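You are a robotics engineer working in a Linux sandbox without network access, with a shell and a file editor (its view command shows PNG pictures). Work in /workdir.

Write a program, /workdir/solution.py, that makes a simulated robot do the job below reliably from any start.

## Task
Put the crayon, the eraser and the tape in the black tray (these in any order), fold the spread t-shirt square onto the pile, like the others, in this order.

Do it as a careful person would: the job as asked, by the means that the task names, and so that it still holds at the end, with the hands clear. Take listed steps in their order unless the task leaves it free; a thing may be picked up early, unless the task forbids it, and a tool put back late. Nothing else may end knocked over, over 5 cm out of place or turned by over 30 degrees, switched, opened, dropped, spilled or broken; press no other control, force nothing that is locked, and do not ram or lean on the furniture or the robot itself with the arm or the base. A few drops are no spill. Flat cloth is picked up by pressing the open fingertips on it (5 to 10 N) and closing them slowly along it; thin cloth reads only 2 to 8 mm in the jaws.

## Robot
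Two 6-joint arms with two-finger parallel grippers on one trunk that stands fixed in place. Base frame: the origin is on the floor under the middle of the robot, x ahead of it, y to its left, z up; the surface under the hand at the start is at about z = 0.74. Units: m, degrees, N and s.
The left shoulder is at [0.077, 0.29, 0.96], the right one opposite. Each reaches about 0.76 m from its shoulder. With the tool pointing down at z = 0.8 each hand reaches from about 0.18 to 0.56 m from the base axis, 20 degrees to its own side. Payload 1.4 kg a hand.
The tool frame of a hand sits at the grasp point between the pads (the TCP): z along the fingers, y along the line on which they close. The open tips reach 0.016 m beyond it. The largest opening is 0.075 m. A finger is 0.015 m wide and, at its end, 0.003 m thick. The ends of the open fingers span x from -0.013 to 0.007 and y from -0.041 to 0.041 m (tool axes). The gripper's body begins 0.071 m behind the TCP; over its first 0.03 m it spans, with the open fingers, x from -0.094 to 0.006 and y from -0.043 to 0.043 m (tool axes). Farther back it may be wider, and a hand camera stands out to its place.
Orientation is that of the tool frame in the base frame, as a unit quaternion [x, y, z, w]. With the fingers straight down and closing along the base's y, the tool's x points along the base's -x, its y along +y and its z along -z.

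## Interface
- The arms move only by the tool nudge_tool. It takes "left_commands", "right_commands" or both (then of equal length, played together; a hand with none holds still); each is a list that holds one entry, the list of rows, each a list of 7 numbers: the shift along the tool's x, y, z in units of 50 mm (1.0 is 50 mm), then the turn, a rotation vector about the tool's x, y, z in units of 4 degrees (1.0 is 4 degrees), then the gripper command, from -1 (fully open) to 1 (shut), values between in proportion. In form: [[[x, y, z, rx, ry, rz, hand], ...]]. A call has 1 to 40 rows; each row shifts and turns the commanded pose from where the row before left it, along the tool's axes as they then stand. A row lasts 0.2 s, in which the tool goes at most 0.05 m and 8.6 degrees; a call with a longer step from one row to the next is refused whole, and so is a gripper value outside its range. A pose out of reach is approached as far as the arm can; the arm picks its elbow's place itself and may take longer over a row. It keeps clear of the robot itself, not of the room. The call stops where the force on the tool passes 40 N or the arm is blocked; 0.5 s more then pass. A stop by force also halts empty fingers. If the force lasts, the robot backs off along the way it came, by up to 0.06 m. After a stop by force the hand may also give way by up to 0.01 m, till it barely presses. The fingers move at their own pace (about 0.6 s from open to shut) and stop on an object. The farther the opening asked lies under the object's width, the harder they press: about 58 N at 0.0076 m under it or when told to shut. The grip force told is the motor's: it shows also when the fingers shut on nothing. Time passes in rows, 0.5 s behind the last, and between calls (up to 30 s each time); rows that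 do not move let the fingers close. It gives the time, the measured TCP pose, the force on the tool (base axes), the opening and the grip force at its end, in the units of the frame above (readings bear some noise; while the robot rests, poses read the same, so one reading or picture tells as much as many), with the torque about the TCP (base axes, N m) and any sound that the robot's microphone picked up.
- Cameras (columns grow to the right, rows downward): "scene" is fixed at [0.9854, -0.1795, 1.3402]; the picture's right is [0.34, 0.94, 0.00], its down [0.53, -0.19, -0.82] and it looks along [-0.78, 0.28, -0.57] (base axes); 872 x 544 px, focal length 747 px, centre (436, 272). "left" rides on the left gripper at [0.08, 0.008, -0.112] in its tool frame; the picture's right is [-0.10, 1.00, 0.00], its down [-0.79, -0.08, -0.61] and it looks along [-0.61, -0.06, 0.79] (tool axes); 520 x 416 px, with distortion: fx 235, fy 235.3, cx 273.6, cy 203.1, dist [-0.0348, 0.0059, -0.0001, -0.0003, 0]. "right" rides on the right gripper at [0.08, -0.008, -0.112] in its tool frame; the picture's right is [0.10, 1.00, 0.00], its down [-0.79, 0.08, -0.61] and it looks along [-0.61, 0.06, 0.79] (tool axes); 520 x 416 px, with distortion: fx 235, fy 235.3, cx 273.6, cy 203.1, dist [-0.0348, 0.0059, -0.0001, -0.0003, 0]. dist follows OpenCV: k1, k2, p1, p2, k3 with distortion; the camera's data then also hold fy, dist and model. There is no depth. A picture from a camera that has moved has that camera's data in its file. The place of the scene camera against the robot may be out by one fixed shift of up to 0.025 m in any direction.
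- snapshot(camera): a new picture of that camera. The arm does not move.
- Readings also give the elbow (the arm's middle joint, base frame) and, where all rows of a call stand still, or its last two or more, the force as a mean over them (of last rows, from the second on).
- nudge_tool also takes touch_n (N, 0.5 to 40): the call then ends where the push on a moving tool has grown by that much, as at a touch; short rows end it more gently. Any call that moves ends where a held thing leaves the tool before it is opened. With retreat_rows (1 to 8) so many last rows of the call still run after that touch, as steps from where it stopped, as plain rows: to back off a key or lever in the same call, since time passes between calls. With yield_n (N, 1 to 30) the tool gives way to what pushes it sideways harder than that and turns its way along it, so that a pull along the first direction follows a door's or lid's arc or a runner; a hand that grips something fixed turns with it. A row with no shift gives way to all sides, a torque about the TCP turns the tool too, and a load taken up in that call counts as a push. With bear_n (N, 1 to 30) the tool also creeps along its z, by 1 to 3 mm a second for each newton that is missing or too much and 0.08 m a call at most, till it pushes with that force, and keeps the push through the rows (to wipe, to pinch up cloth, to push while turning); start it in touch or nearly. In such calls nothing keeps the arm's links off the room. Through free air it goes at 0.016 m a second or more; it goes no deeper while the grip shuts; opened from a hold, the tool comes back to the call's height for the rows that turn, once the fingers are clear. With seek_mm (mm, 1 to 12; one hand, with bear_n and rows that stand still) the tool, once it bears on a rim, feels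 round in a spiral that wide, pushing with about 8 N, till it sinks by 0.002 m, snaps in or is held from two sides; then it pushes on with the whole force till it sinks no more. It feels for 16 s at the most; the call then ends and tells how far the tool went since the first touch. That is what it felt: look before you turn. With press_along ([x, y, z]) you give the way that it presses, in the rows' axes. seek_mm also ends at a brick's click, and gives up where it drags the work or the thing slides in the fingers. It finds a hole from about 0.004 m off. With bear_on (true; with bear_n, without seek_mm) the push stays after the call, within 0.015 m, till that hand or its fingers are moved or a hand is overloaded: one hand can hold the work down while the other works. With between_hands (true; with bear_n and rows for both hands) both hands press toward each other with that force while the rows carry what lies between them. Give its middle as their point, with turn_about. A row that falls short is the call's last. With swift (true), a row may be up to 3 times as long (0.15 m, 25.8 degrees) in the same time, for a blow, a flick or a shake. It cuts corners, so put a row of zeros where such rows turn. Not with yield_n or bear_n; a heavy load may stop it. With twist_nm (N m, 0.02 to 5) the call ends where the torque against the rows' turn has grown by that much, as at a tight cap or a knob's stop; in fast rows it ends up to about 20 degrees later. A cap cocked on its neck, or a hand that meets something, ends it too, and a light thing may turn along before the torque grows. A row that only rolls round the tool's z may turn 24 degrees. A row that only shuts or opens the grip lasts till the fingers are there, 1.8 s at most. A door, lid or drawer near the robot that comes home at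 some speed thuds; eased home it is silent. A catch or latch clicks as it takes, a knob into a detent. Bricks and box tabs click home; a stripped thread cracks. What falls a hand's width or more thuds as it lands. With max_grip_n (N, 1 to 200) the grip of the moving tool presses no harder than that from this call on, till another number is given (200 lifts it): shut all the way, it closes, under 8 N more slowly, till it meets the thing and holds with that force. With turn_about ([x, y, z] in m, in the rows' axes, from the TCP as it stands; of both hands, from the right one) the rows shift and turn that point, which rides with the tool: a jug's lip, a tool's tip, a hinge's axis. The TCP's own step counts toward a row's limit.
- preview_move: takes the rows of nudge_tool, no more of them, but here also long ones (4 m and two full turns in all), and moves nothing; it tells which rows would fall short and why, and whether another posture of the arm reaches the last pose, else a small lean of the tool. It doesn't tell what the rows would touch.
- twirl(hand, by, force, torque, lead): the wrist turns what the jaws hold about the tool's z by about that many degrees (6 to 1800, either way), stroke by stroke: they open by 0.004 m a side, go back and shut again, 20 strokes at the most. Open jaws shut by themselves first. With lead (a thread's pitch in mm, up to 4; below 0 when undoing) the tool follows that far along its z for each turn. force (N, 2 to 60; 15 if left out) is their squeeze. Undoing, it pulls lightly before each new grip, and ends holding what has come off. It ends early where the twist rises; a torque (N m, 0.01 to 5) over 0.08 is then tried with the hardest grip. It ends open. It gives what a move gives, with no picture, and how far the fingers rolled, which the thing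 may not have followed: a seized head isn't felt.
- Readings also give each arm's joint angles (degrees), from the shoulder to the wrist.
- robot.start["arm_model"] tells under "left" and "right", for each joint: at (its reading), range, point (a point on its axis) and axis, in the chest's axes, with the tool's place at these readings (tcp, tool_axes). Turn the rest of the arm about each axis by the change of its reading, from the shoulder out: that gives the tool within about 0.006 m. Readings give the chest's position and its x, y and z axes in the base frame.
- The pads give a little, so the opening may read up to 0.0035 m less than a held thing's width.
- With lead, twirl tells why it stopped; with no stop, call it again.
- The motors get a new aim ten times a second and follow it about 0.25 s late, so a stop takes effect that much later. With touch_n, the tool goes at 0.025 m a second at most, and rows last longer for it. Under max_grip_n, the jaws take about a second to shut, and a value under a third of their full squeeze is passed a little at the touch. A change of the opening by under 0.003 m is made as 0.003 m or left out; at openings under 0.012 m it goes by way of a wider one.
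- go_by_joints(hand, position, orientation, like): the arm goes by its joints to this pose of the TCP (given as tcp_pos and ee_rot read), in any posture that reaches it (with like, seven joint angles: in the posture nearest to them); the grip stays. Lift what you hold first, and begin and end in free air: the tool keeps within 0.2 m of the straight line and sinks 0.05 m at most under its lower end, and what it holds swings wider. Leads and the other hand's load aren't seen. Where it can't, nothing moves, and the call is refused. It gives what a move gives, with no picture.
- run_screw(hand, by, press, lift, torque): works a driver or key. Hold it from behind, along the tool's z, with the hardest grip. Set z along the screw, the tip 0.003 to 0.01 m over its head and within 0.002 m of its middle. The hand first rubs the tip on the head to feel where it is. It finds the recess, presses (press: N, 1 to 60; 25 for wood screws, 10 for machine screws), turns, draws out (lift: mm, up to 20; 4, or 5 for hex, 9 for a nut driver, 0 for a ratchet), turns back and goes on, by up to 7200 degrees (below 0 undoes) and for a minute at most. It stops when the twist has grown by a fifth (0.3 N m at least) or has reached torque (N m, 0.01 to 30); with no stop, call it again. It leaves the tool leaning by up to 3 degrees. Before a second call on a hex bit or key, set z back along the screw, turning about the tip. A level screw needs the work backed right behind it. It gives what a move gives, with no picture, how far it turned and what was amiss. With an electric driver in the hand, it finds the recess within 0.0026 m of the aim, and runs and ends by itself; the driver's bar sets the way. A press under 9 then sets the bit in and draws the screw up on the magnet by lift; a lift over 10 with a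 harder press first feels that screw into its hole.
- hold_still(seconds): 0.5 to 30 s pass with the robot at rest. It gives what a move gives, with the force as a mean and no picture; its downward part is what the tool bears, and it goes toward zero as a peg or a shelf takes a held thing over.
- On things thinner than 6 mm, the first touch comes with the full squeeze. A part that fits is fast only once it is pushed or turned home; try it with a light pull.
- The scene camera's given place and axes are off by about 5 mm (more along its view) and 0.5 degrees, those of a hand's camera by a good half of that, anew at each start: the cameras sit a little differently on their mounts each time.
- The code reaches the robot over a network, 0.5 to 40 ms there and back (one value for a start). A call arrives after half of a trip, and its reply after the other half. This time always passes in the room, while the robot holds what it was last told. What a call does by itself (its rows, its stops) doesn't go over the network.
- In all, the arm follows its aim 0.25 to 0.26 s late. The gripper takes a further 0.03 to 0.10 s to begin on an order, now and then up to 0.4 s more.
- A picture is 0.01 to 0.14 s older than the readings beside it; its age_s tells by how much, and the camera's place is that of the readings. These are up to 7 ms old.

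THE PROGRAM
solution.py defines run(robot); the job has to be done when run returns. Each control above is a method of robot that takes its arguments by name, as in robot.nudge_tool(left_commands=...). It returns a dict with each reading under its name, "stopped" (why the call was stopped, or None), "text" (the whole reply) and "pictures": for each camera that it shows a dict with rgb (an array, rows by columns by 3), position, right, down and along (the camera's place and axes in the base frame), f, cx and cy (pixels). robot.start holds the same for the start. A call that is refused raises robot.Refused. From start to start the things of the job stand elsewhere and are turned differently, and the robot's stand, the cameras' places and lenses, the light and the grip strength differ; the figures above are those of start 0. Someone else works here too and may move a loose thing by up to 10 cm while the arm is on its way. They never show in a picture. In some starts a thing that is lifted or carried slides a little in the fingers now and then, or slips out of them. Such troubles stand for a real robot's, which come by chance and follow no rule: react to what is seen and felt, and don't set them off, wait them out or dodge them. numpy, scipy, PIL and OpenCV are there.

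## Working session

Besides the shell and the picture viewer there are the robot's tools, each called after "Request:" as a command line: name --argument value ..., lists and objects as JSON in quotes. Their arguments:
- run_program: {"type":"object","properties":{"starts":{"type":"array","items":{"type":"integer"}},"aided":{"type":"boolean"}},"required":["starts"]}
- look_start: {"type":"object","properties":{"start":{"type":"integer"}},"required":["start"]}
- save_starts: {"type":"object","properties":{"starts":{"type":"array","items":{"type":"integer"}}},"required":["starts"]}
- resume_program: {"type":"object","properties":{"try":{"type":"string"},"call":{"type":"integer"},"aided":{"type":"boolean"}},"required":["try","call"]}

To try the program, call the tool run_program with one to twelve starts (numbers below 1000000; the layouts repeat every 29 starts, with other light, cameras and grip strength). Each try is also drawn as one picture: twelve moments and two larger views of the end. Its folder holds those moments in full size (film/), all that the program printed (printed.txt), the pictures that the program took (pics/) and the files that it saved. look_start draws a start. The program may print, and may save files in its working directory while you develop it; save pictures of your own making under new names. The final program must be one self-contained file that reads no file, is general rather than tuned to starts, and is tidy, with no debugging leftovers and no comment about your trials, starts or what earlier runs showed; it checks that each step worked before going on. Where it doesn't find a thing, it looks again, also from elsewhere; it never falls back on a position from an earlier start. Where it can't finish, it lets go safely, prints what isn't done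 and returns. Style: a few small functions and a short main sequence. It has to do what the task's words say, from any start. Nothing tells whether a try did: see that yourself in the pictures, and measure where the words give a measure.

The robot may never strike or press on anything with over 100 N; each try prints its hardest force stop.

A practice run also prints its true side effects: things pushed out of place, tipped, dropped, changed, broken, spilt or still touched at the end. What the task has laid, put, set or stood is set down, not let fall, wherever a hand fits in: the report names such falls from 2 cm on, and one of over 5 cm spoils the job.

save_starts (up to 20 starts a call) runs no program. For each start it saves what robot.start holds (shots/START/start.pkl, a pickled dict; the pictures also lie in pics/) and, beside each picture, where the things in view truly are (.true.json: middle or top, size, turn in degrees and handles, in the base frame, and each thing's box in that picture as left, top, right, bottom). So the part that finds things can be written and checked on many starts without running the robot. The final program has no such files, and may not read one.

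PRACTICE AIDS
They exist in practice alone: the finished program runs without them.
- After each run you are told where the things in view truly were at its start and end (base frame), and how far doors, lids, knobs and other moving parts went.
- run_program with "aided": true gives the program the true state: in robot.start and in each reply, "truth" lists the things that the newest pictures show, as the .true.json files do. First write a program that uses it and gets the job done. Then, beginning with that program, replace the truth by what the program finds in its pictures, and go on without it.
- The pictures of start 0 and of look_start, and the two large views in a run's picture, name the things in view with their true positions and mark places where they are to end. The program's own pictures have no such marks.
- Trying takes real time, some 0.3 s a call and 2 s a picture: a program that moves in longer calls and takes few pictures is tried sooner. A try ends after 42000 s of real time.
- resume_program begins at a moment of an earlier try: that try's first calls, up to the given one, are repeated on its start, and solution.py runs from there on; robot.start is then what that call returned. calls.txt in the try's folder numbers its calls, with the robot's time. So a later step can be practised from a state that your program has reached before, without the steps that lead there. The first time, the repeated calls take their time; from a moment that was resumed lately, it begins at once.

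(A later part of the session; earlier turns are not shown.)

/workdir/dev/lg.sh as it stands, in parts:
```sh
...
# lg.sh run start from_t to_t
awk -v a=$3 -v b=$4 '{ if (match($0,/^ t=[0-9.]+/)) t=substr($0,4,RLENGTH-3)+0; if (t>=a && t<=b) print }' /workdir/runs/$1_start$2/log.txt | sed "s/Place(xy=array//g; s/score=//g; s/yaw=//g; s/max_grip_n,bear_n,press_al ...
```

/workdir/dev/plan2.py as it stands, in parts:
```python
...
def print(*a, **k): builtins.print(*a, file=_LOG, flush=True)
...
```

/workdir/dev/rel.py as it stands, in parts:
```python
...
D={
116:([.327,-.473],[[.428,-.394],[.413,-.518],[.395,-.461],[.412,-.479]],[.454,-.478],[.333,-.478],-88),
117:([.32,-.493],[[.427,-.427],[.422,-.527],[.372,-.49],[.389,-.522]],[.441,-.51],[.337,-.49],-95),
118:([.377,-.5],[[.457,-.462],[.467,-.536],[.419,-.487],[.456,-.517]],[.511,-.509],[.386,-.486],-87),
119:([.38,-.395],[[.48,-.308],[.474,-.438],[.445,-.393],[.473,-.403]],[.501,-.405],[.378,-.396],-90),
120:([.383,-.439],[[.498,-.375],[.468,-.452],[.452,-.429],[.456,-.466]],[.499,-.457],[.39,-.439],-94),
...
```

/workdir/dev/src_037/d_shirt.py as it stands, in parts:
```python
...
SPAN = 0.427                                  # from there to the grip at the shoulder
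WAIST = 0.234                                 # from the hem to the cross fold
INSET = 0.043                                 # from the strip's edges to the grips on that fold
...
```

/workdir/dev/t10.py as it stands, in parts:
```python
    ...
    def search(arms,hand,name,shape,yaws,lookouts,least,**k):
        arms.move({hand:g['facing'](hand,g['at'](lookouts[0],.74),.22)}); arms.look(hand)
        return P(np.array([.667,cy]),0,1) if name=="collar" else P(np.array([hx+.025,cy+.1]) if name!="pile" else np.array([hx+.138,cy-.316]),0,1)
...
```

```bash
cd /workdir && d=$(ls -d runs/023_* | sed -n 2p); echo $d; awk '/TRUTH pulled/{p=1} p' $d/log.txt | sed "s/'corners'.*'neck'/'neck'/; s/Place(xy=array//g" | cut -c1-200; diff <(sed -n '/the t-shirt$/,/^import time/p' $d/solution.py) src/d_shirt.py | head -120
```

```text
runs/023_start10
   TRUTH pulled shirt {'neck': [0.666, -0.123, 0.742], 'top_z': 0.798, 'own_corners': [[0.175, -0.013, 0.735], [0.232, -0.276, 0.68], [0.572, -0.394, 0.742], [0.548, 0.141, 0.742]]}
 t=109.1 r n=11 tip=[ 0.6491 -0.134   0.7959] err=[6.3 1.9 3.9] F=[-5.0, -2.6, -0.3] op=0.0749 gf=0.0 w=1143 
search collar [ 0.6728 -0.1359] ([ 0.6628, -0.1199]), yaw=-3.0, score=0.9074049890041351)
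 t=112.9 r n=10 tip=[ 0.6331 -0.0248  0.7506] err=[2.5 0.1 7.6] F=[-8.1, -3.7, 7.0] op=0.033 gf=0.0 w=1414 
 t=115.7 r n=5 tip=[ 0.637  -0.0236  0.7506] err=[3.9 1.3 0. ] F=[3.5, 1.6, 9.9] op=0.0032 gf=33.5 w=1693 max_grip_n,bear_n,press_along
offsets {'left': -0.0018998800103191549, 'right': 0.0035916912414921676}
 t=118.9 l n=12 tip=[0.2733 0.0361 1.1139] err=[-0.5  0.9  2.8] F=[-2.3, -0.5, -3.6] op=0.0048 gf=31.1 w=1959 
 t=118.9 r n=12 tip=[ 0.6909 -0.0083  1.1193] err=[ -7.5   1.5 -11.8] F=[-8.3, -4.7, -2.9] op=0.0032 gf=31.9 w=1959 
 t=121.7 l n=10 tip=[ 0.2627 -0.1043  0.936 ] err=[3.7 0.7 2.9] F=[0.2, 0.3, 1.5] op=0.0048 gf=30.8 w=2150 
 t=121.7 r n=10 tip=[ 0.6835 -0.1532  0.9547] err=[-0.1 -3.3  1.6] F=[3.5, 1.3, 1.0] op=0.0032 gf=32.2 w=2150 
 t=124.8 l n=13 tip=[0.2774 0.072  0.7608] err=[-0.6 -3.   5.3] F=[2.0, -0.4, 0.6] op=0.0045 gf=30.5 w=2344 
 t=124.8 r n=13 tip=[0.7007 0.0253 0.7864] err=[-2.  -4.7 -3.1] F=[-9.0, -5.5, 2.1] op=0.0032 gf=32.9 w=2344 
 t=125.7 l n=1 tip=[0.2746 0.0728 0.7608] err=[-2.8  0.9 -0. ] F=[0.1, -0.3, 0.0] op=0.0294 gf=0.1 w=2383 
 t=125.7 r n=1 tip=[0.7019 0.0254 0.789 ] err=[1.2 0.1 2.6] F=[-5.9, -3.3, 1.0] op=0.0291 gf=0.0 w=2383 
 t=126.8 l n=3 tip=[0.2847 0.0937 0.8232] err=[-2.   2.6 -1.5] F=[0.0, -1.2, -1.8] op=0.0294 gf=0.0 w=2420 
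 t=126.8 r n=3 tip=[0.6677 0.0194 0.8331] err=[ 2.7 -1.  -0.8] F=[6.0, 3.3, -1.9] op=0.0291 gf=0.2 w=2420 
 t=128.1 l n=4 tip=[0.2797 0.0777 0.9508] err=[1.7 2.7 0.8] F=[-3.0, 2.4, -1.5] op=0.0749 gf=0.0 w=2423 
 t=131.4 r n=14 tip=[ 0.3826 -0.4849  0.964 ] err=[4.6 1.1 4. ] F=[-5.6, 3.1, -2.1] op=0.0749 gf=0.0 w=2431 
search pile [ 0.378 -0.486] ([ 0.43 , -0.498]), yaw=-3.0, score=0.7063669860363007)
 t=135.5 r n=11 tip=[ 0.5067 -0.6228  0.8155] err=[-1.9 -0.5  4.5] F=[-6.7, 5.3, 0.5] op=0.0749 gf=0.0 w=2443 
home in pile ([ 0.5086, -0.6223]), yaw=-3.0, score=0.7063669860363007) ([ 0.5226, -0.6083]), yaw=0.0, score=0.9254220883595217)
 t=137.7 r n=3 tip=[ 0.3732 -0.6105  0.8132] err=[-4.4 -2.2  2.2] F=[5.0, -3.8, -0.3] op=0.0749 gf=0.1 w=2449 
home in pile ([ 0.3776, -0.6083]), yaw=0.0, score=0.9254220883595217) ([ 0.3736, -0.6123]), yaw=1.0, score=0.9260286909993849)
measured [array([ 0.5226, -0.6083]), array([ 0.3736, -0.6123])] 1.5377723846974531
   TRUTH strip shirt {'neck': [0.724, -0.053, 0.742], 'top_z': 0.765, 'own_corners': [[0.256, 0.036, 0.742], [0.251, -0.048, 0.742], [0.616, -0.02, 0.741], [0.618, -0.103, 0.745]]}
   TRUTH strip pile [0.432, -0.486, 0.771] -89.0
 t=144.2 r n=23 tip=[ 0.4327 -0.6241  0.8295] err=[ 0.3  3.1 -1.5] F=[5.5, -4.9, -0.6] op=0.0749 gf=0.1 w=2466 
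 t=145.3 r n=3 tip=[ 0.4342 -0.6253  0.7865] err=[1.9 1.8 1.5] F=[0.5, -0.8, 0.7] op=0.0749 gf=0.1 w=2468 
 t=146.2 r n=6 tip=[ 0.4337 -0.6253  0.7826] err=[ 1.3  1.9 47.6] F=[3.6, -3.8, -1.1] op=0.0749 gf=0.0 w=2470 touch_n
   NOTE stopped in row 1 (right hand): the force on the tool changed by as much as was asked; the commanded pose now lies on the row's line, as far along as the tool got
 t=149.6 r n=14 tip=[ 0.4333 -0.4891  0.8309] err=[ 0.9  1.6 -0.1] F=[3.2, -2.0, -0.9] op=0.0749 gf=0.0 w=2477 
   TRUTH slid shirt {'neck': [0.724, -0.053, 0.742], 'top_z': 0.765, 'own_corners': [[0.256, 0.036, 0.742], [0.251, -0.048, 0.742], [0.616, -0.02, 0.741], [0.618, -0.103, 0.745]]}
   TRUTH slid pile [0.432, -0.486, 0.771] -89.0
 t=152.5 r n=11 tip=[ 0.519  -0.6061  0.8127] err=[-1.5  2.3  1.7] F=[5.3, -3.1, -0.5] op=0.0749 gf=0.0 w=2485 
home in pile ([ 0.5206, -0.6083]), yaw=1.5377723846974531, score=0.9260286909993849) ([ 0.5206, -0.6103]), yaw=-2.462227615302547, score=0.9169594320356846)
 t=155.0 r n=4 tip=[ 0.377  -0.6042  0.8124] err=[ 1.3 -0.1  1.4] F=[4.4, -4.5, -2.1] op=0.0749 gf=0.0 w=2492 
home in pile ([ 0.3757, -0.6041]), yaw=-2.462227615302547, score=0.9169594320356846) ([ 0.3737, -0.6121]), yaw=0.5377723846974529, score=0.9428882752754747)
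measured [array([ 0.5206, -0.6103]), array([ 0.3737, -0.6121])] 0.6907528354078436
 t=161.2 r n=23 tip=[ 0.4337 -0.6309  0.8324] err=[0.5 2.  1.4] F=[4.0, -3.4, 0.6] op=0.0749 gf=0.1 w=2506 
 t=162.4 r n=3 tip=[ 0.4334 -0.6344  0.7877] err=[ 0.2 -1.6  2.7] F=[-6.8, 6.6, 0.8] op=0.0749 gf=0.1 w=2509 
 t=165.0 r n=6 tip=[ 0.4334 -0.6331  0.7458] err=[ 0.2 -0.2 10.8] F=[-3.6, 4.2, 0.0] op=0.0749 gf=0.0 w=2516 touch_n
   NOTE stopped in row 6 (right hand): the force on the tool changed by as much as was asked; the commanded pose now lies on the row's line, as far along as the tool got
 t=166.2 r n=2 tip=[ 0.4339 -0.6324  0.7452] err=[ 0.7  0.5 10.2] F=[-6.3, 4.9, 1.2] op=0.0749 gf=0.1 w=2519 touch_n
   NOTE stopped in row 2 (right hand): the force on the tool changed by as much as was asked; the commanded pose now lies on the row's line, as far along as the tool got
 t=169.3 r n=13 tip=[ 0.4333 -0.4158  0.7525] err=[ 0.9 -2.8 -1.7] F=[2.7, -3.0, 0.2] op=0.0749 gf=0.1 w=2533 
 t=172.9 r n=15 tip=[ 0.4335 -0.3087  0.83  ] err=[ 0.2 -0.5 -1. ] F=[-4.2, -0.3, -0.9] op=0.0749 gf=0.0 w=2542 
   TRUTH slid shirt {'neck': [0.724, -0.053, 0.742], 'top_z': 0.765, 'own_corners': [[0.256, 0.036, 0.742], [0.251, -0.048, 0.742], [0.616, -0.02, 0.741], [0.618, -0.103, 0.745]]}
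   TRUTH slid pile [0.424, -0.299, 0.771] -85.0
 t=175.7 r n=11 tip=[ 0.5185 -0.4289  0.8081] err=[ 0.2 -0.6 -2.9] F=[4.8, -1.3, 0.4] op=0.0749 gf=0.0 w=2552 
home in pile ([ 0.5183, -0.4283]), yaw=0, score=0) ([ 0.5243, -0.4123]), yaw=1.0, score=0.9186749392348528)
 t=178.2 r n=4 tip=[ 0.3816 -0.4152  0.8097] err=[ 2.2 -0.4 -1.3] F=[3.2, -1.7, -0.5] op=0.0749 gf=0.1 w=2560 
home in pile ([ 0.3794, -0.4148]), yaw=1.0, score=0.9186749392348528) ([ 0.3754, -0.4268]), yaw=3.0, score=0.9462176703076589)
measured [array([ 0.5243, -0.4123]), array([ 0.3754, -0.4268])] 5.570737984500821
   TRUTH pushed shirt {'neck': [0.724, -0.053, 0.742], 'top_z': 0.765, 'own_corners': [[0.256, 0.036, 0.742], [0.251, -0.048, 0.742], [0.616, -0.02, 0.741], [0.618, -0.103, 0.745]]}
   TRUTH pushed pile [0.424, -0.299, 0.771] -85.0
 t=182.8 l n=15 tip=[0.4911 0.0433 0.8064] err=[6.6 2.7 6.4] F=[1.1, 0.3, 0.9] op=0.0749 gf=0.1 w=2575 
 t=182.8 r n=15 tip=[ 0.4704 -0.1048  0.7978] err=[ 1.1 -1.2 -2.2] F=[-0.1, 0.3, 1.7] op=0.0749 gf=0.0 w=2575 
edge left [0.4874 0.0679] ([0.5114, 0.0719]), yaw=-6.049430138303458, score=0.9641118347007013)
edge right [ 0.4663 -0.131 ] ([ 0.4583, -0.129 ]), yaw=-6.049430138303458, score=0.9710360151203392)
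 t=186.4 l n=5 tip=[0.4838 0.0248 0.7475] err=[-2.4 -3.6  4.5] F=[-3.6, 3.2, 8.3] op=0.0598 gf=0.1 w=2606 
 t=190.2 l n=5 tip=[0.4879 0.019  0.7473] err=[ 4.1 -5.8 -0.3] F=[-2.9, 1.9, 8.4] op=0.007 gf=32.4 w=2803 max_grip_n,bear_n,press_along
 t=191.7 r n=5 tip=[ 0.4702 -0.0837  0.7471] err=[1.8 0.2 4.1] F=[1.1, -3.3, 11.6] op=0.0602 gf=0.0 w=2943 
 t=196.0 r n=5 tip=[ 0.4713 -0.0794  0.7478] err=[3.  4.5 4.8] F=[1.6, -0.8, 7.2] op=0.0061 gf=33.5 w=3390 max_grip_n,bear_n,press_along
 t=198.6 l n=10 tip=[0.4749 0.0356 1.0524] err=[ -8.7   3.8 -11.6] F=[-3.1, -3.9, -3.5] op=0.007 gf=31.8 w=3625 
 t=198.6 r n=10 tip=[ 0.4689 -0.0888  1.0562] err=[-2.1 -1.5 -7.8] F=[0.6, 3.3, -3.1] op=0.0058 gf=32.9 w=3625 
   TRUTH drape shirt {'neck': [0.509, -0.028, 0.829], 'top_z': 1.072, 'own_corners': [[0.471, 0.035, 0.838], [0.467, -0.063, 0.845], [0.468, -0.031, 0.888], [0.493, -0.038, 0.884]]}
 t=201.1 l n=10 tip=[ 0.5379 -0.2278  1.0707] err=[-2.5  2.2  6.7] F=[-6.9, 6.9, -2.0] op=0.0067 gf=29.8 w=3840 
 t=201.1 r n=10 tip=[ 0.5496 -0.35    1.0633] err=[-2.4 -0.9 -0.7] F=[-3.5, 4.5, -1.1] op=0.0058 gf=32.2 w=3840 
   TRUTH drape shirt {'neck': [0.606, -0.281, 0.851], 'top_z': 1.071, 'own_corners': [[0.556, -0.227, 0.85], [0.566, -0.336, 0.856], [0.564, -0.298, 0.899], [0.586, -0.306, 0.899]]}
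 t=204.8 l n=16 tip=[ 0.3253 -0.2563  0.8088] err=[11.8 -4.1  7.8] F=[0.6, 1.1, 4.0] op=0.0067 gf=30.2 w=4254 
 t=204.8 r n=16 tip=[ 0.3291 -0.3713  0.8073] err=[ 4.1 -0.1  6.3] F=[1.0, 1.0, 1.7] op=0.0058 gf=32.3 w=4254 
   TRUTH drape shirt {'neck': [0.551, -0.308, 0.778], 'top_z': 0.824, 'own_corners': [[0.516, -0.235, 0.783], [0.511, -0.364, 0.793], [0.478, -0.314, 0.79], [0.499, -0.327, 0.784]]}
 t=205.6 l n=1 tip=[ 0.3157 -0.2533  0.8099] err=[ 2.3 -1.1  1.1] F=[3.4, -6.4, 1.0] op=0.0067 gf=29.5 w=4311 
 t=205.6 r n=1 tip=[ 0.3253 -0.3712  0.806 ] err=[ 0.2  0.  -1.3] F=[1.5, 1.3, -0.9] op=0.0058 gf=32.4 w=4311 
   TRUTH drape shirt {'neck': [0.546, -0.307, 0.782], 'top_z': 0.823, 'own_corners': [[0.51, -0.235, 0.784], [0.506, -0.363, 0.792], [0.474, -0.314, 0.789], [0.494, -0.326, 0.785]]}
 t=206.6 l n=1 tip=[ 0.3138 -0.2518  0.807 ] err=[ 0.3  0.3 -1.8] F=[0.8, -1.9, 0.8] op=0.0314 gf=0.1 w=4387 
 t=206.6 r n=1 tip=[ 0.3238 -0.3717  0.8053] err=[-1.3 -0.5 -2. ] F=[1.3, -0.5, -1.0] op=0.0317 gf=0.1 w=4387 
 t=207.7 l n=3 tip=[ 0.2888 -0.2203  0.8514] err=[ -5.1   6.9 -11.7] F=[2.8, -3.5, -2.7] op=0.0317 gf=0.2 w=4459 
 t=207.7 r n=3 tip=[ 0.3011 -0.3886  0.8618] err=[-4.3 -0.4 -5.9] F=[0.5, -0.3, -2.1] op=0.0317 gf=0.1 w=4459 
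 t=211.0 l n=14 tip=[0.2787 0.0772 0.9455] err=[ 0.7  2.2 -4.5] F=[2.4, -0.8, 0.6] op=0.0746 gf=0.0 w=4487 
 t=213.5 r n=10 tip=[ 0.3656 -0.3025  0.9709] err=[-0.1 -1.2  0.9] F=[0.2, -1.2, -0.6] op=0.0 gf=41.5 w=4494 
neat [0.2433 0.2416] 0.8705455745854416
   TRUTH laid shirt {'neck': [0.546, -0.307, 0.782], 'top_z': 0.821, 'own_corners': [[0.511, -0.235, 0.783], [0.507, -0.363, 0.791], [0.474, -0.314, 0.789], [0.494, -0.326, 0.785]]}
   TRUTH laid pile [0.424, -0.298, 0.771] -85.0
 t=218.1 r n=15 tip=[ 0.4256 -0.1469  0.872 ] err=[-0.1 -2.1  1. ] F=[-6.6, -3.6, -0.5] op=0.0749 gf=0.0 w=4511 
 t=219.6 r n=5 tip=[ 0.4258 -0.1465  0.787 ] err=[ 0.  -1.7  2. ] F=[0.1, 0.2, 1.1] op=0.0749 gf=0.0 w=4516 
 t=222.3 r n=6 tip=[ 0.4258 -0.1473  0.7454] err=[ 0.1 -2.5 10.4] F=[-0.7, 1.4, 2.2] op=0.0749 gf=0.0 w=4523 touch_n
   NOTE stopped in row 6 (right hand): the force on the tool changed by as much as was asked; the commanded pose now lies on the row's line, as far along as the tool got
 t=223.3 r n=2 tip=[ 0.4259 -0.1473  0.7455] err=[ 0.1 -2.5 10.5] F=[0.0, 1.5, 2.0] op=0.0749 gf=0.1 w=4526 touch_n
   NOTE stopped in row 2 (right hand): the force on the tool changed by as much as was asked; the commanded pose now lies on the row's line, as far along as the tool got
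 t=226.6 r n=14 tip=[ 0.4343 -0.3823  0.7508] err=[ 1.9  2.9 -3.7] F=[0.0, 0.8, -2.3] op=0.0749 gf=0.1 w=4639 
 t=230.5 r n=17 tip=[ 0.4356 -0.4964  0.8706] err=[ 1.4 -6.6 -0.4] F=[-6.6, 3.3, -0.8] op=0.0749 gf=0.1 w=4669 
   TRUTH slid shirt {'neck': [0.548, -0.504, 0.782], 'top_z': 0.821, 'own_corners': [[0.517, -0.43, 0.783], [0.505, -0.558, 0.791], [0.476, -0.507, 0.789], [0.495, -0.52, 0.785]]}
   TRUTH slid pile [0.427, -0.488, 0.771] -88.0
 t=233.3 r n=11 tip=[ 0.519  -0.6033  0.8526] err=[-0.3  6.4  1.6] F=[-6.1, 3.9, -0.5] op=0.0749 gf=0.0 w=4678 
home in pile ([ 0.5193, -0.6098]), yaw=0, score=0) ([ 0.4693, -0.6498]), yaw=-10.0, score=0.6284649672498932)
 t=235.4 r n=2 tip=[ 0.4718 -0.6526  0.8498] err=[ 2.5 -2.8 -1.2] F=[1.5, -0.5, 0.2] op=0.0749 gf=0.0 w=4687 
home in pile ([ 0.4693, -0.6498]), yaw=-10.0, score=0.6284649672498932) ([ 0.4773, -0.6418]), yaw=-10.0, score=0.7028270582668706)
 t=238.0 r n=4 tip=[ 0.3381 -0.6197  0.8473] err=[ 3.7 -3.1 -3.7] F=[-1.9, 0.6, -0.6] op=0.0749 gf=0.0 w=4696 
home in pile ([ 0.3345, -0.6166]), yaw=-10.0, score=0.7028270582668706) ([ 0.3525, -0.6226]), yaw=-4.0, score=0.7492394105771226)
measured [array([ 0.4773, -0.6418]), array([ 0.3525, -0.6226])] -8.736935659833705
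 t=242.1 r n=11 tip=[ 0.3601 -0.5141  0.971 ] err=[-0.6 -2.5  1. ] F=[1.4, -0.1, -0.4] op=0.0 gf=4.8 w=4709 
neat [0.2415 0.2381] 0.8804760488976232
 t=244.8 l n=6 tip=[0.3318 0.2504 0.9731] err=[1.8 0.4 3.1] F=[-3.1, -0.2, -1.9] op=0.0746 gf=0.1 w=4719 
 t=244.8 r n=6 tip=[ 0.3266 -0.4511  0.9726] err=[-3.4 -1.1  2.6] F=[3.2, -3.4, 1.4] op=0.0749 gf=0.1 w=4719 
   TRUTH end shirt {'neck': [0.548, -0.504, 0.782], 'top_z': 0.821, 'own_corners': [[0.517, -0.43, 0.783], [0.505, -0.558, 0.791], [0.476, -0.507, 0.789], [0.495, -0.52, 0.785]]}
   TRUTH end pile [0.427, -0.488, 0.771] -88.0
3d2
< CLOTH = tinted((0.36, 1), (0.36, 2))
11,12c10,12
< PINCH_ROLLS, CARRY_ROLLS = (-36, 9), (-42, 22)                    # leans that keep the wrists apart, left and right
< SKEW = -3
---
> PINCH_ROLLS = (-36, 9)                        # leans that keep the wrists apart, left and right
> CARRY_ROLLS = (-42, 22)
> SKEW = -5                                     # turns the line of these grips, so that the halves hang straight
15c15,16
< PILE = Shape([mirrored([(-0.112, 0.094), (-0.02, 0.106), (0.08, 0.106), (0.104, 0.09)])], PILE_TOP - 0.005, 0, 0.015, CLOTH)
---
> PILE_OUTLINE = mirrored([(-0.112, 0.094), (-0.02, 0.106), (0.08, 0.106), (0.104, 0.09)])
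> PILE = Shape([PILE_OUTLINE], PILE_TOP - 0.005, 0, 0.015, orange)
24c25
<     return Shape([outline], TABLE + height, 0, 0.02, CLOTH)
---
>     return Shape([outline], TABLE + height, 0, 0.02, orange)
83c84
<     offsets = {"left": pinch(arms, "left", hem.xy, tool(hem.yaw), 0.033, 0.001)}
---
>     offsets = {"left": pinch(arms, "left", hem.xy, tool(hem.yaw), 0.033, 0.002)}
90c91
<                   distance=0.06, window=0.12, seen=0.4)
---
>                   distance=0.06, radius=0.07, window=0.12, seen=0.4)
92c93
<     offsets["right"] = pinch(arms, "right", xy, outreach(at(xy, TABLE), hem.yaw)[1], 0.033, 0.001)
---
>     offsets["right"] = min(0.008, pinch(arms, "right", xy, outreach(at(xy, TABLE), hem.yaw)[1], 0.033, 0.002))
103c104
<         right = at(hem + SPAN * heading(yaw), TABLE + height + offsets["right"] * (1 + 0.7 * rise))
---
>         right = at(hem + SPAN * heading(yaw), TABLE + height + offsets["right"] * (1 + 0.7 * rise) - 0.009 * rise)
110,111c111,112
< def measure_pile(arms, pile, added=0.0):
<     """Corrects the pile's place by a close look at its two right corners. Added is what the new shirt adds to it."""
---
> def measure_pile(arms, pile):
>     """Corrects the pile's place by a close look at its two right corners."""
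113c114
<         return np.maximum(at(place.xy, PILE_TOP + 2 * added + 0.03), (BEAM + 0.13, -1, 0)), tool(-90), OPEN
---
>         return np.maximum(at(place.xy, PILE_TOP + 0.03), (BEAM + 0.13, -1, 0)), tool(-90), OPEN
117c118
<         shape = PILE._replace(outlines=[PILE.outlines[0] - spot], z=PILE.z + added)
---
>         shape = PILE._replace(outlines=[PILE_OUTLINE - spot])
126,127c127,147
< def slide_pile(arms, pile, goal, added=0.0):
<     """Slides the pile sideways with the right hand's fingertips just off the table. Gives its new place."""
---
> def survey_pile(arms, pile):
>     """The finished pile's place, seen from above. It scores 1 if all its cloth is one rectangle of the right size."""
>     arms.move({"right": (at(pile.xy - (0.08, 0), 1.02), tool(0, 8), 0)})
>     axis = np.arange(-0.25, 0.25, CELL)
>     rgb = top_view(arms.look("right"), pile.xy, 0, axis, axis, PILE_TOP + 0.012)
>     outlines = cv2.findContours(orange(rgb).astype("u1"), cv2.RETR_EXTERNAL, cv2.CHAIN_APPROX_SIMPLE)[0]
>     if not outlines:
>         raise Failed("the pile was not found")
>     cloth = cv2.convexHull(max(outlines, key=cv2.contourArea))
>     middle, sides, _ = cv2.minAreaRect(cloth)
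>     size = np.sort(sides)[::-1] * CELL
>     neat = np.abs(size - PILE_SIZE).max() < 0.035 and cv2.contourArea(cloth) > 0.8 * np.prod(sides)
>     note("survey", pile.xy + axis[0] + CELL * np.flip(middle), size, cv2.contourArea(cloth) / np.prod(sides))  # DEV
>     return Place(pile.xy + axis[0] + CELL * np.flip(middle), 0, float(neat))
> 
> 
> def slide_pile(arms, pile, goal, locate, added=0.0):
>     """Slides the pile sideways with the right hand's fingertips just off the table, and locates it anew.
> 
>     Added is what the new shirt adds to the pile's size.
>     """
146,147c166,167
<         pile = measure_pile(arms, pile, added)
<         if abs(goal[1] - pile.xy[1]) < 0.02 + added:
---
>         pile = locate(arms, pile)
>         if abs(goal[1] - pile.xy[1]) < 0.02 + 1.5 * added:
185,188c205,207
<     end = pile.xy - (PILE_SIZE[0] / 2 - 0.015) * heading(pile.yaw)
<     end[0] = max(end[0], BEAM + 0.08)
<     first = least_pitch(end + DRAPE[0][0] * heading(pile.yaw), pile.yaw, span, PILE_TOP + DRAPE[0][1])
<     last = np.clip((end[0] - 0.232) * 700, 0, 35)
---
>     end = pile.xy - (PILE_SIZE[0] / 2 - 0.018) * heading(pile.yaw)
>     last = np.clip((end[0] - 0.232) * 700, 0, 35)             # the hands' last pitch, as far as the beam allows
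>     end[0] = max(end[0] - 0.012 * np.sin(np.radians(last)), BEAM + 0.08)
189a209
>     first = least_pitch(end + DRAPE[0][0] * heading(pile.yaw), pile.yaw, span, z)
202,215d221
< def is_neat(arms, pile):
<     """Looks down on the pile: is all the cloth there one rectangle of the pile's size?"""
<     arms.move({"right": (at(pile.xy - (0.06, 0), 0.97), tool(), 0)})
<     axis = np.arange(-0.2, 0.2, CELL)
<     rgb = top_view(arms.look("right"), pile.xy, 0, axis, axis, PILE_TOP + 0.012)
<     outlines = cv2.findContours(CLOTH(rgb).astype("u1"), cv2.RETR_EXTERNAL, cv2.CHAIN_APPROX_SIMPLE)[0]
<     if not outlines:
<         return False
<     cloth = cv2.convexHull(max(outlines, key=cv2.contourArea))
<     size = np.sort(cv2.minAreaRect(cloth)[1])[::-1] * CELL
<     note("neat", size, cv2.contourArea(cloth) * CELL ** 2 / size.prod())  # DEV
<     return np.abs(size - PILE_SIZE).max() < 0.035 and cv2.contourArea(cloth) * CELL ** 2 > 0.8 * size.prod()
< 
< 
226c232
<     pile = slide_pile(arms, home, np.array([home.xy[0], -0.2 - PILE_SIZE[1] / 2]))
---
>     pile = slide_pile(arms, home, np.array([home.xy[0], -0.2 - PILE_SIZE[1] / 2]), measure_pile)
231,233c237,238
<     is_neat(arms, pile); truth(arms, 'laid')  # DEV
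<     pile = slide_pile(arms, pile, home.xy, added=0.02)
<     if not is_neat(arms, pile):
---
>     survey_pile(arms, pile); truth(arms, 'laid')  # DEV
>     if not slide_pile(arms, pile, home.xy, survey_pile, added=0.02).score:
235d239
< import time, builtins
```

```bash
cd /workdir && cat > dev/t46.py <<'E'
import numpy as np,sys,glob,re
sys.argv=['','[]']; exec(open('dev/rel.py').read())
np.set_printoptions(suppress=True,precision=1,linewidth=200)
R=[]
for s,(m,o,n,p,y) in D.items():
    a=np.radians(y+90); M=np.array([[np.cos(a),-np.sin(a)],[np.sin(a),np.cos(a)]]); r=lambda q:((np.array(q)-p)@M*1000)
    hem=r(o)[:2,0].mean(); sl=r(o)[2:,0].mean()
    R.append([s,p[0]*1000,p[1]*1000,y+90,r(n)[0],hem,sl,r(m)[0],(r(n)[0]+hem)/2,r(n)[0]-hem,r(n)[1]])
R=np.array(R); names='s px py yaw neck hem sleeve mid sum diff necky'.split()
print(len(R)); print(names); print('mean',R.mean(0)); print('sd  ',R.std(0))
for lo,hi in ((0,355),(355,405),(405,500)):
    k=(R[:,1]>lo)&(R[:,1]<=hi); print(lo,k.sum(),R[k].mean(0),'\n     sd',R[k].std(0))
np.set_printoptions(precision=2); print(np.corrcoef(R[:,1:].T))
print('logged')
Q=[]
for f in sorted(glob.glob('runs/02[23]_*/log.txt')):
    t=open(f).read()
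    if 'TRUTH laid pile' not in t: continue
    g=lambda tag:eval(re.search(f'TRUTH {tag} shirt (.*)',t).group(1))
    s0=g('pushed'); s1=g('laid'); p=re.search(r'TRUTH laid pile (\[.*\]) (.*)',t); pxy=np.array(eval(p.group(1))[:2]); u=np.radians(float(p.group(2))+90); u=np.array([np.cos(u),np.sin(u)])
    part=t[t.index('TRUTH pushed'):t.index('TRUTH laid')]
    tips=lambda L:[np.array(x.split(),float)[:2] for x in L]
    pin={h:tips(re.findall(h+r' n=\d+ tip=\[([^\]]*)\].*bear_n',part))[-1] for h in 'lr'}
    end={h:tips(re.findall(h+r' n=1 tip=\[([^\]]*)\]',part))[-1] for h in 'lr'}
    hem=np.mean(s0['own_corners'][:2],0)[:2]; neck=np.array(s0['neck'][:2]); d=(neck-hem)/np.linalg.norm(neck-hem)
    A=(neck-(pin['l']+pin['r'])/2)@d; E=(end['l']+end['r'])/2
    Q.append(1000*np.array([np.linalg.norm(neck-hem),A,(E-pxy)@u,(np.array(s1['neck'][:2])-E)@u,(np.array(s1['neck'][:2])-pxy)@u,(np.mean(s1['own_corners'][:2],0)[:2]-E)@u,pxy[0]]))
    print(f[5:-8],Q[-1].round())
Q=np.array(Q); print('len A B C neck hemC px');print(Q.mean(0),Q.std(0)); print(np.corrcoef(Q.T))
E
python3 dev/t46.py
```

```text
47
['s', 'px', 'py', 'yaw', 'neck', 'hem', 'sleeve', 'mid', 'sum', 'diff', 'necky']
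mean [ 172.6  369.1 -482.    -3.4  112.6   79.6   51.2  -13.8   96.1   33.    -3.6]
sd   [44.4 38.2 53.9  4.5  9.2  8.4 13.7  7.5  7.2 10.2 10.8]
0 20 [ 172.   330.9 -475.6   -4.5  112.2   78.8   49.5  -14.4   95.5   33.4   -4. ] 
     sd [45.3  8.2 52.5  4.9  8.8  9.1 13.8  7.5  7.5  9.8 10.4]
355 19 [ 173.9  381.9 -481.7   -2.9  110.5   79.9   49.2  -14.8   95.2   30.6   -5. ] 
     sd [43.7  6.5 62.9  4.4  8.2  8.1 12.5  6.9  6.6  9.6 10.6]
405 8 [ 170.8  434.2 -498.9   -1.6  118.8   80.8   60.1   -9.7   99.8   38.     0.9] 
     sd [43.7  5.4 20.2  1.3  9.8  6.7 12.5  7.4  6.4 10.8 11. ]
[[ 1.   -0.06  0.32  0.13  0.1   0.18  0.14  0.14  0.04  0.12]
 [-0.06  1.    0.64 -0.01  0.34  0.12  0.11  0.19 -0.29 -0.  ]
 [ 0.32  0.64  1.    0.29  0.4   0.24  0.31  0.42 -0.06 -0.06]
 [ 0.13 -0.01  0.29  1.    0.33  0.79  0.86  0.83  0.63 -0.42]
 [ 0.1   0.34  0.4   0.33  1.    0.57  0.67  0.79 -0.52 -0.21]
 [ 0.18  0.12  0.24  0.79  0.57  1.    0.9   0.85  0.24 -0.34]
 [ 0.14  0.11  0.31  0.86  0.67  0.9   1.    0.94  0.23 -0.44]
 [ 0.14  0.19  0.42  0.83  0.79  0.85  0.94  1.    0.1  -0.39]
 [ 0.04 -0.29 -0.06  0.63 -0.52  0.24  0.23  0.1   1.   -0.21]
 [ 0.12 -0.   -0.06 -0.42 -0.21 -0.34 -0.44 -0.39 -0.21  1.  ]]
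logged
022_start1 [ 480.  247. -125.  223.   98.  187.  349.]
022_start11 [ 479.  246. -123.  217.   94.  197.  349.]
022_start15 [ 474.  238. -111.  231.  120.  205.  333.]
022_start16 [ 471.  237. -121.  221.  100.  202.  387.]
022_start25 [ 476.  242. -131.  217.   86.  175.  405.]
022_start27 [ 473.  242. -122.  215.   93.  198.  429.]
022_start3 [ 468.  240. -119.  230.  111.  199.  383.]
022_start33 [ 475.  238. -119.  221.  101.  198.  396.]
022_start4 [ 476.  240. -117.  225.  109.  194.  395.]
022_start7 [ 472.  242. -108.  221.  113.  197.  331.]
022_start8 [ 472.  244. -126.  226.  100.  192.  445.]
023_start10 [ 473.  245. -106.  227.  121.  191.  424.]
023_start12 [ 474.  245. -105.  231.  126.  199.  396.]
023_start13 [ 479.  247. -118.  221.  103.  172.  355.]
023_start14 [ 475.  238. -106.  225.  119.  196.  386.]
023_start17 [ 477.  249. -117.  226.  110.  190.  340.]
023_start19 [ 468.  241. -103.  225.  122.  167.  371.]
023_start20 [ 476.  242. -113.  223.  110.  192.  339.]
023_start21 [ 478.  246. -111.  218.  106.  183.  392.]
023_start23 [ 475.  245. -105.  224.  119.  188.  328.]
023_start24 [ 474.  242. -110.  222.  112.  192.  333.]
023_start5 [ 476.  240. -115.  217.  102.  206.  385.]
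len A B C neck hemC px
[ 474.6   242.55 -115.09  222.91  107.82  191.75  375.05] [ 3.08  3.29  7.62  4.45 10.42  9.83 33.76]
[[ 1.    0.5  -0.3  -0.38 -0.38 -0.1  -0.27]
 [ 0.5   1.   -0.06 -0.05 -0.07 -0.43 -0.16]
 [-0.3  -0.06  1.    0.45  0.92  0.01 -0.3 ]
 [-0.38 -0.05  0.45  1.    0.76  0.12 -0.1 ]
 [-0.38 -0.07  0.92  0.76  1.    0.06 -0.26]
 [-0.1  -0.43  0.01  0.12  0.06  1.    0.03]
 [-0.27 -0.16 -0.3  -0.1  -0.26  0.03  1.  ]]
```

```bash
cd /workdir && sed -i 's/^WAIST = 0.234 /WAIST = 0.24  /' src/d_shirt.py; dev/final.sh; diff dev/final_037.py solution.py; cp solution.py dev/final_039.py
```

```text
822 lines; long: []
571c571
< WAIST = 0.234                                 # from the hem to the cross fold
---
> WAIST = 0.24                                  # from the hem to the cross fold
```

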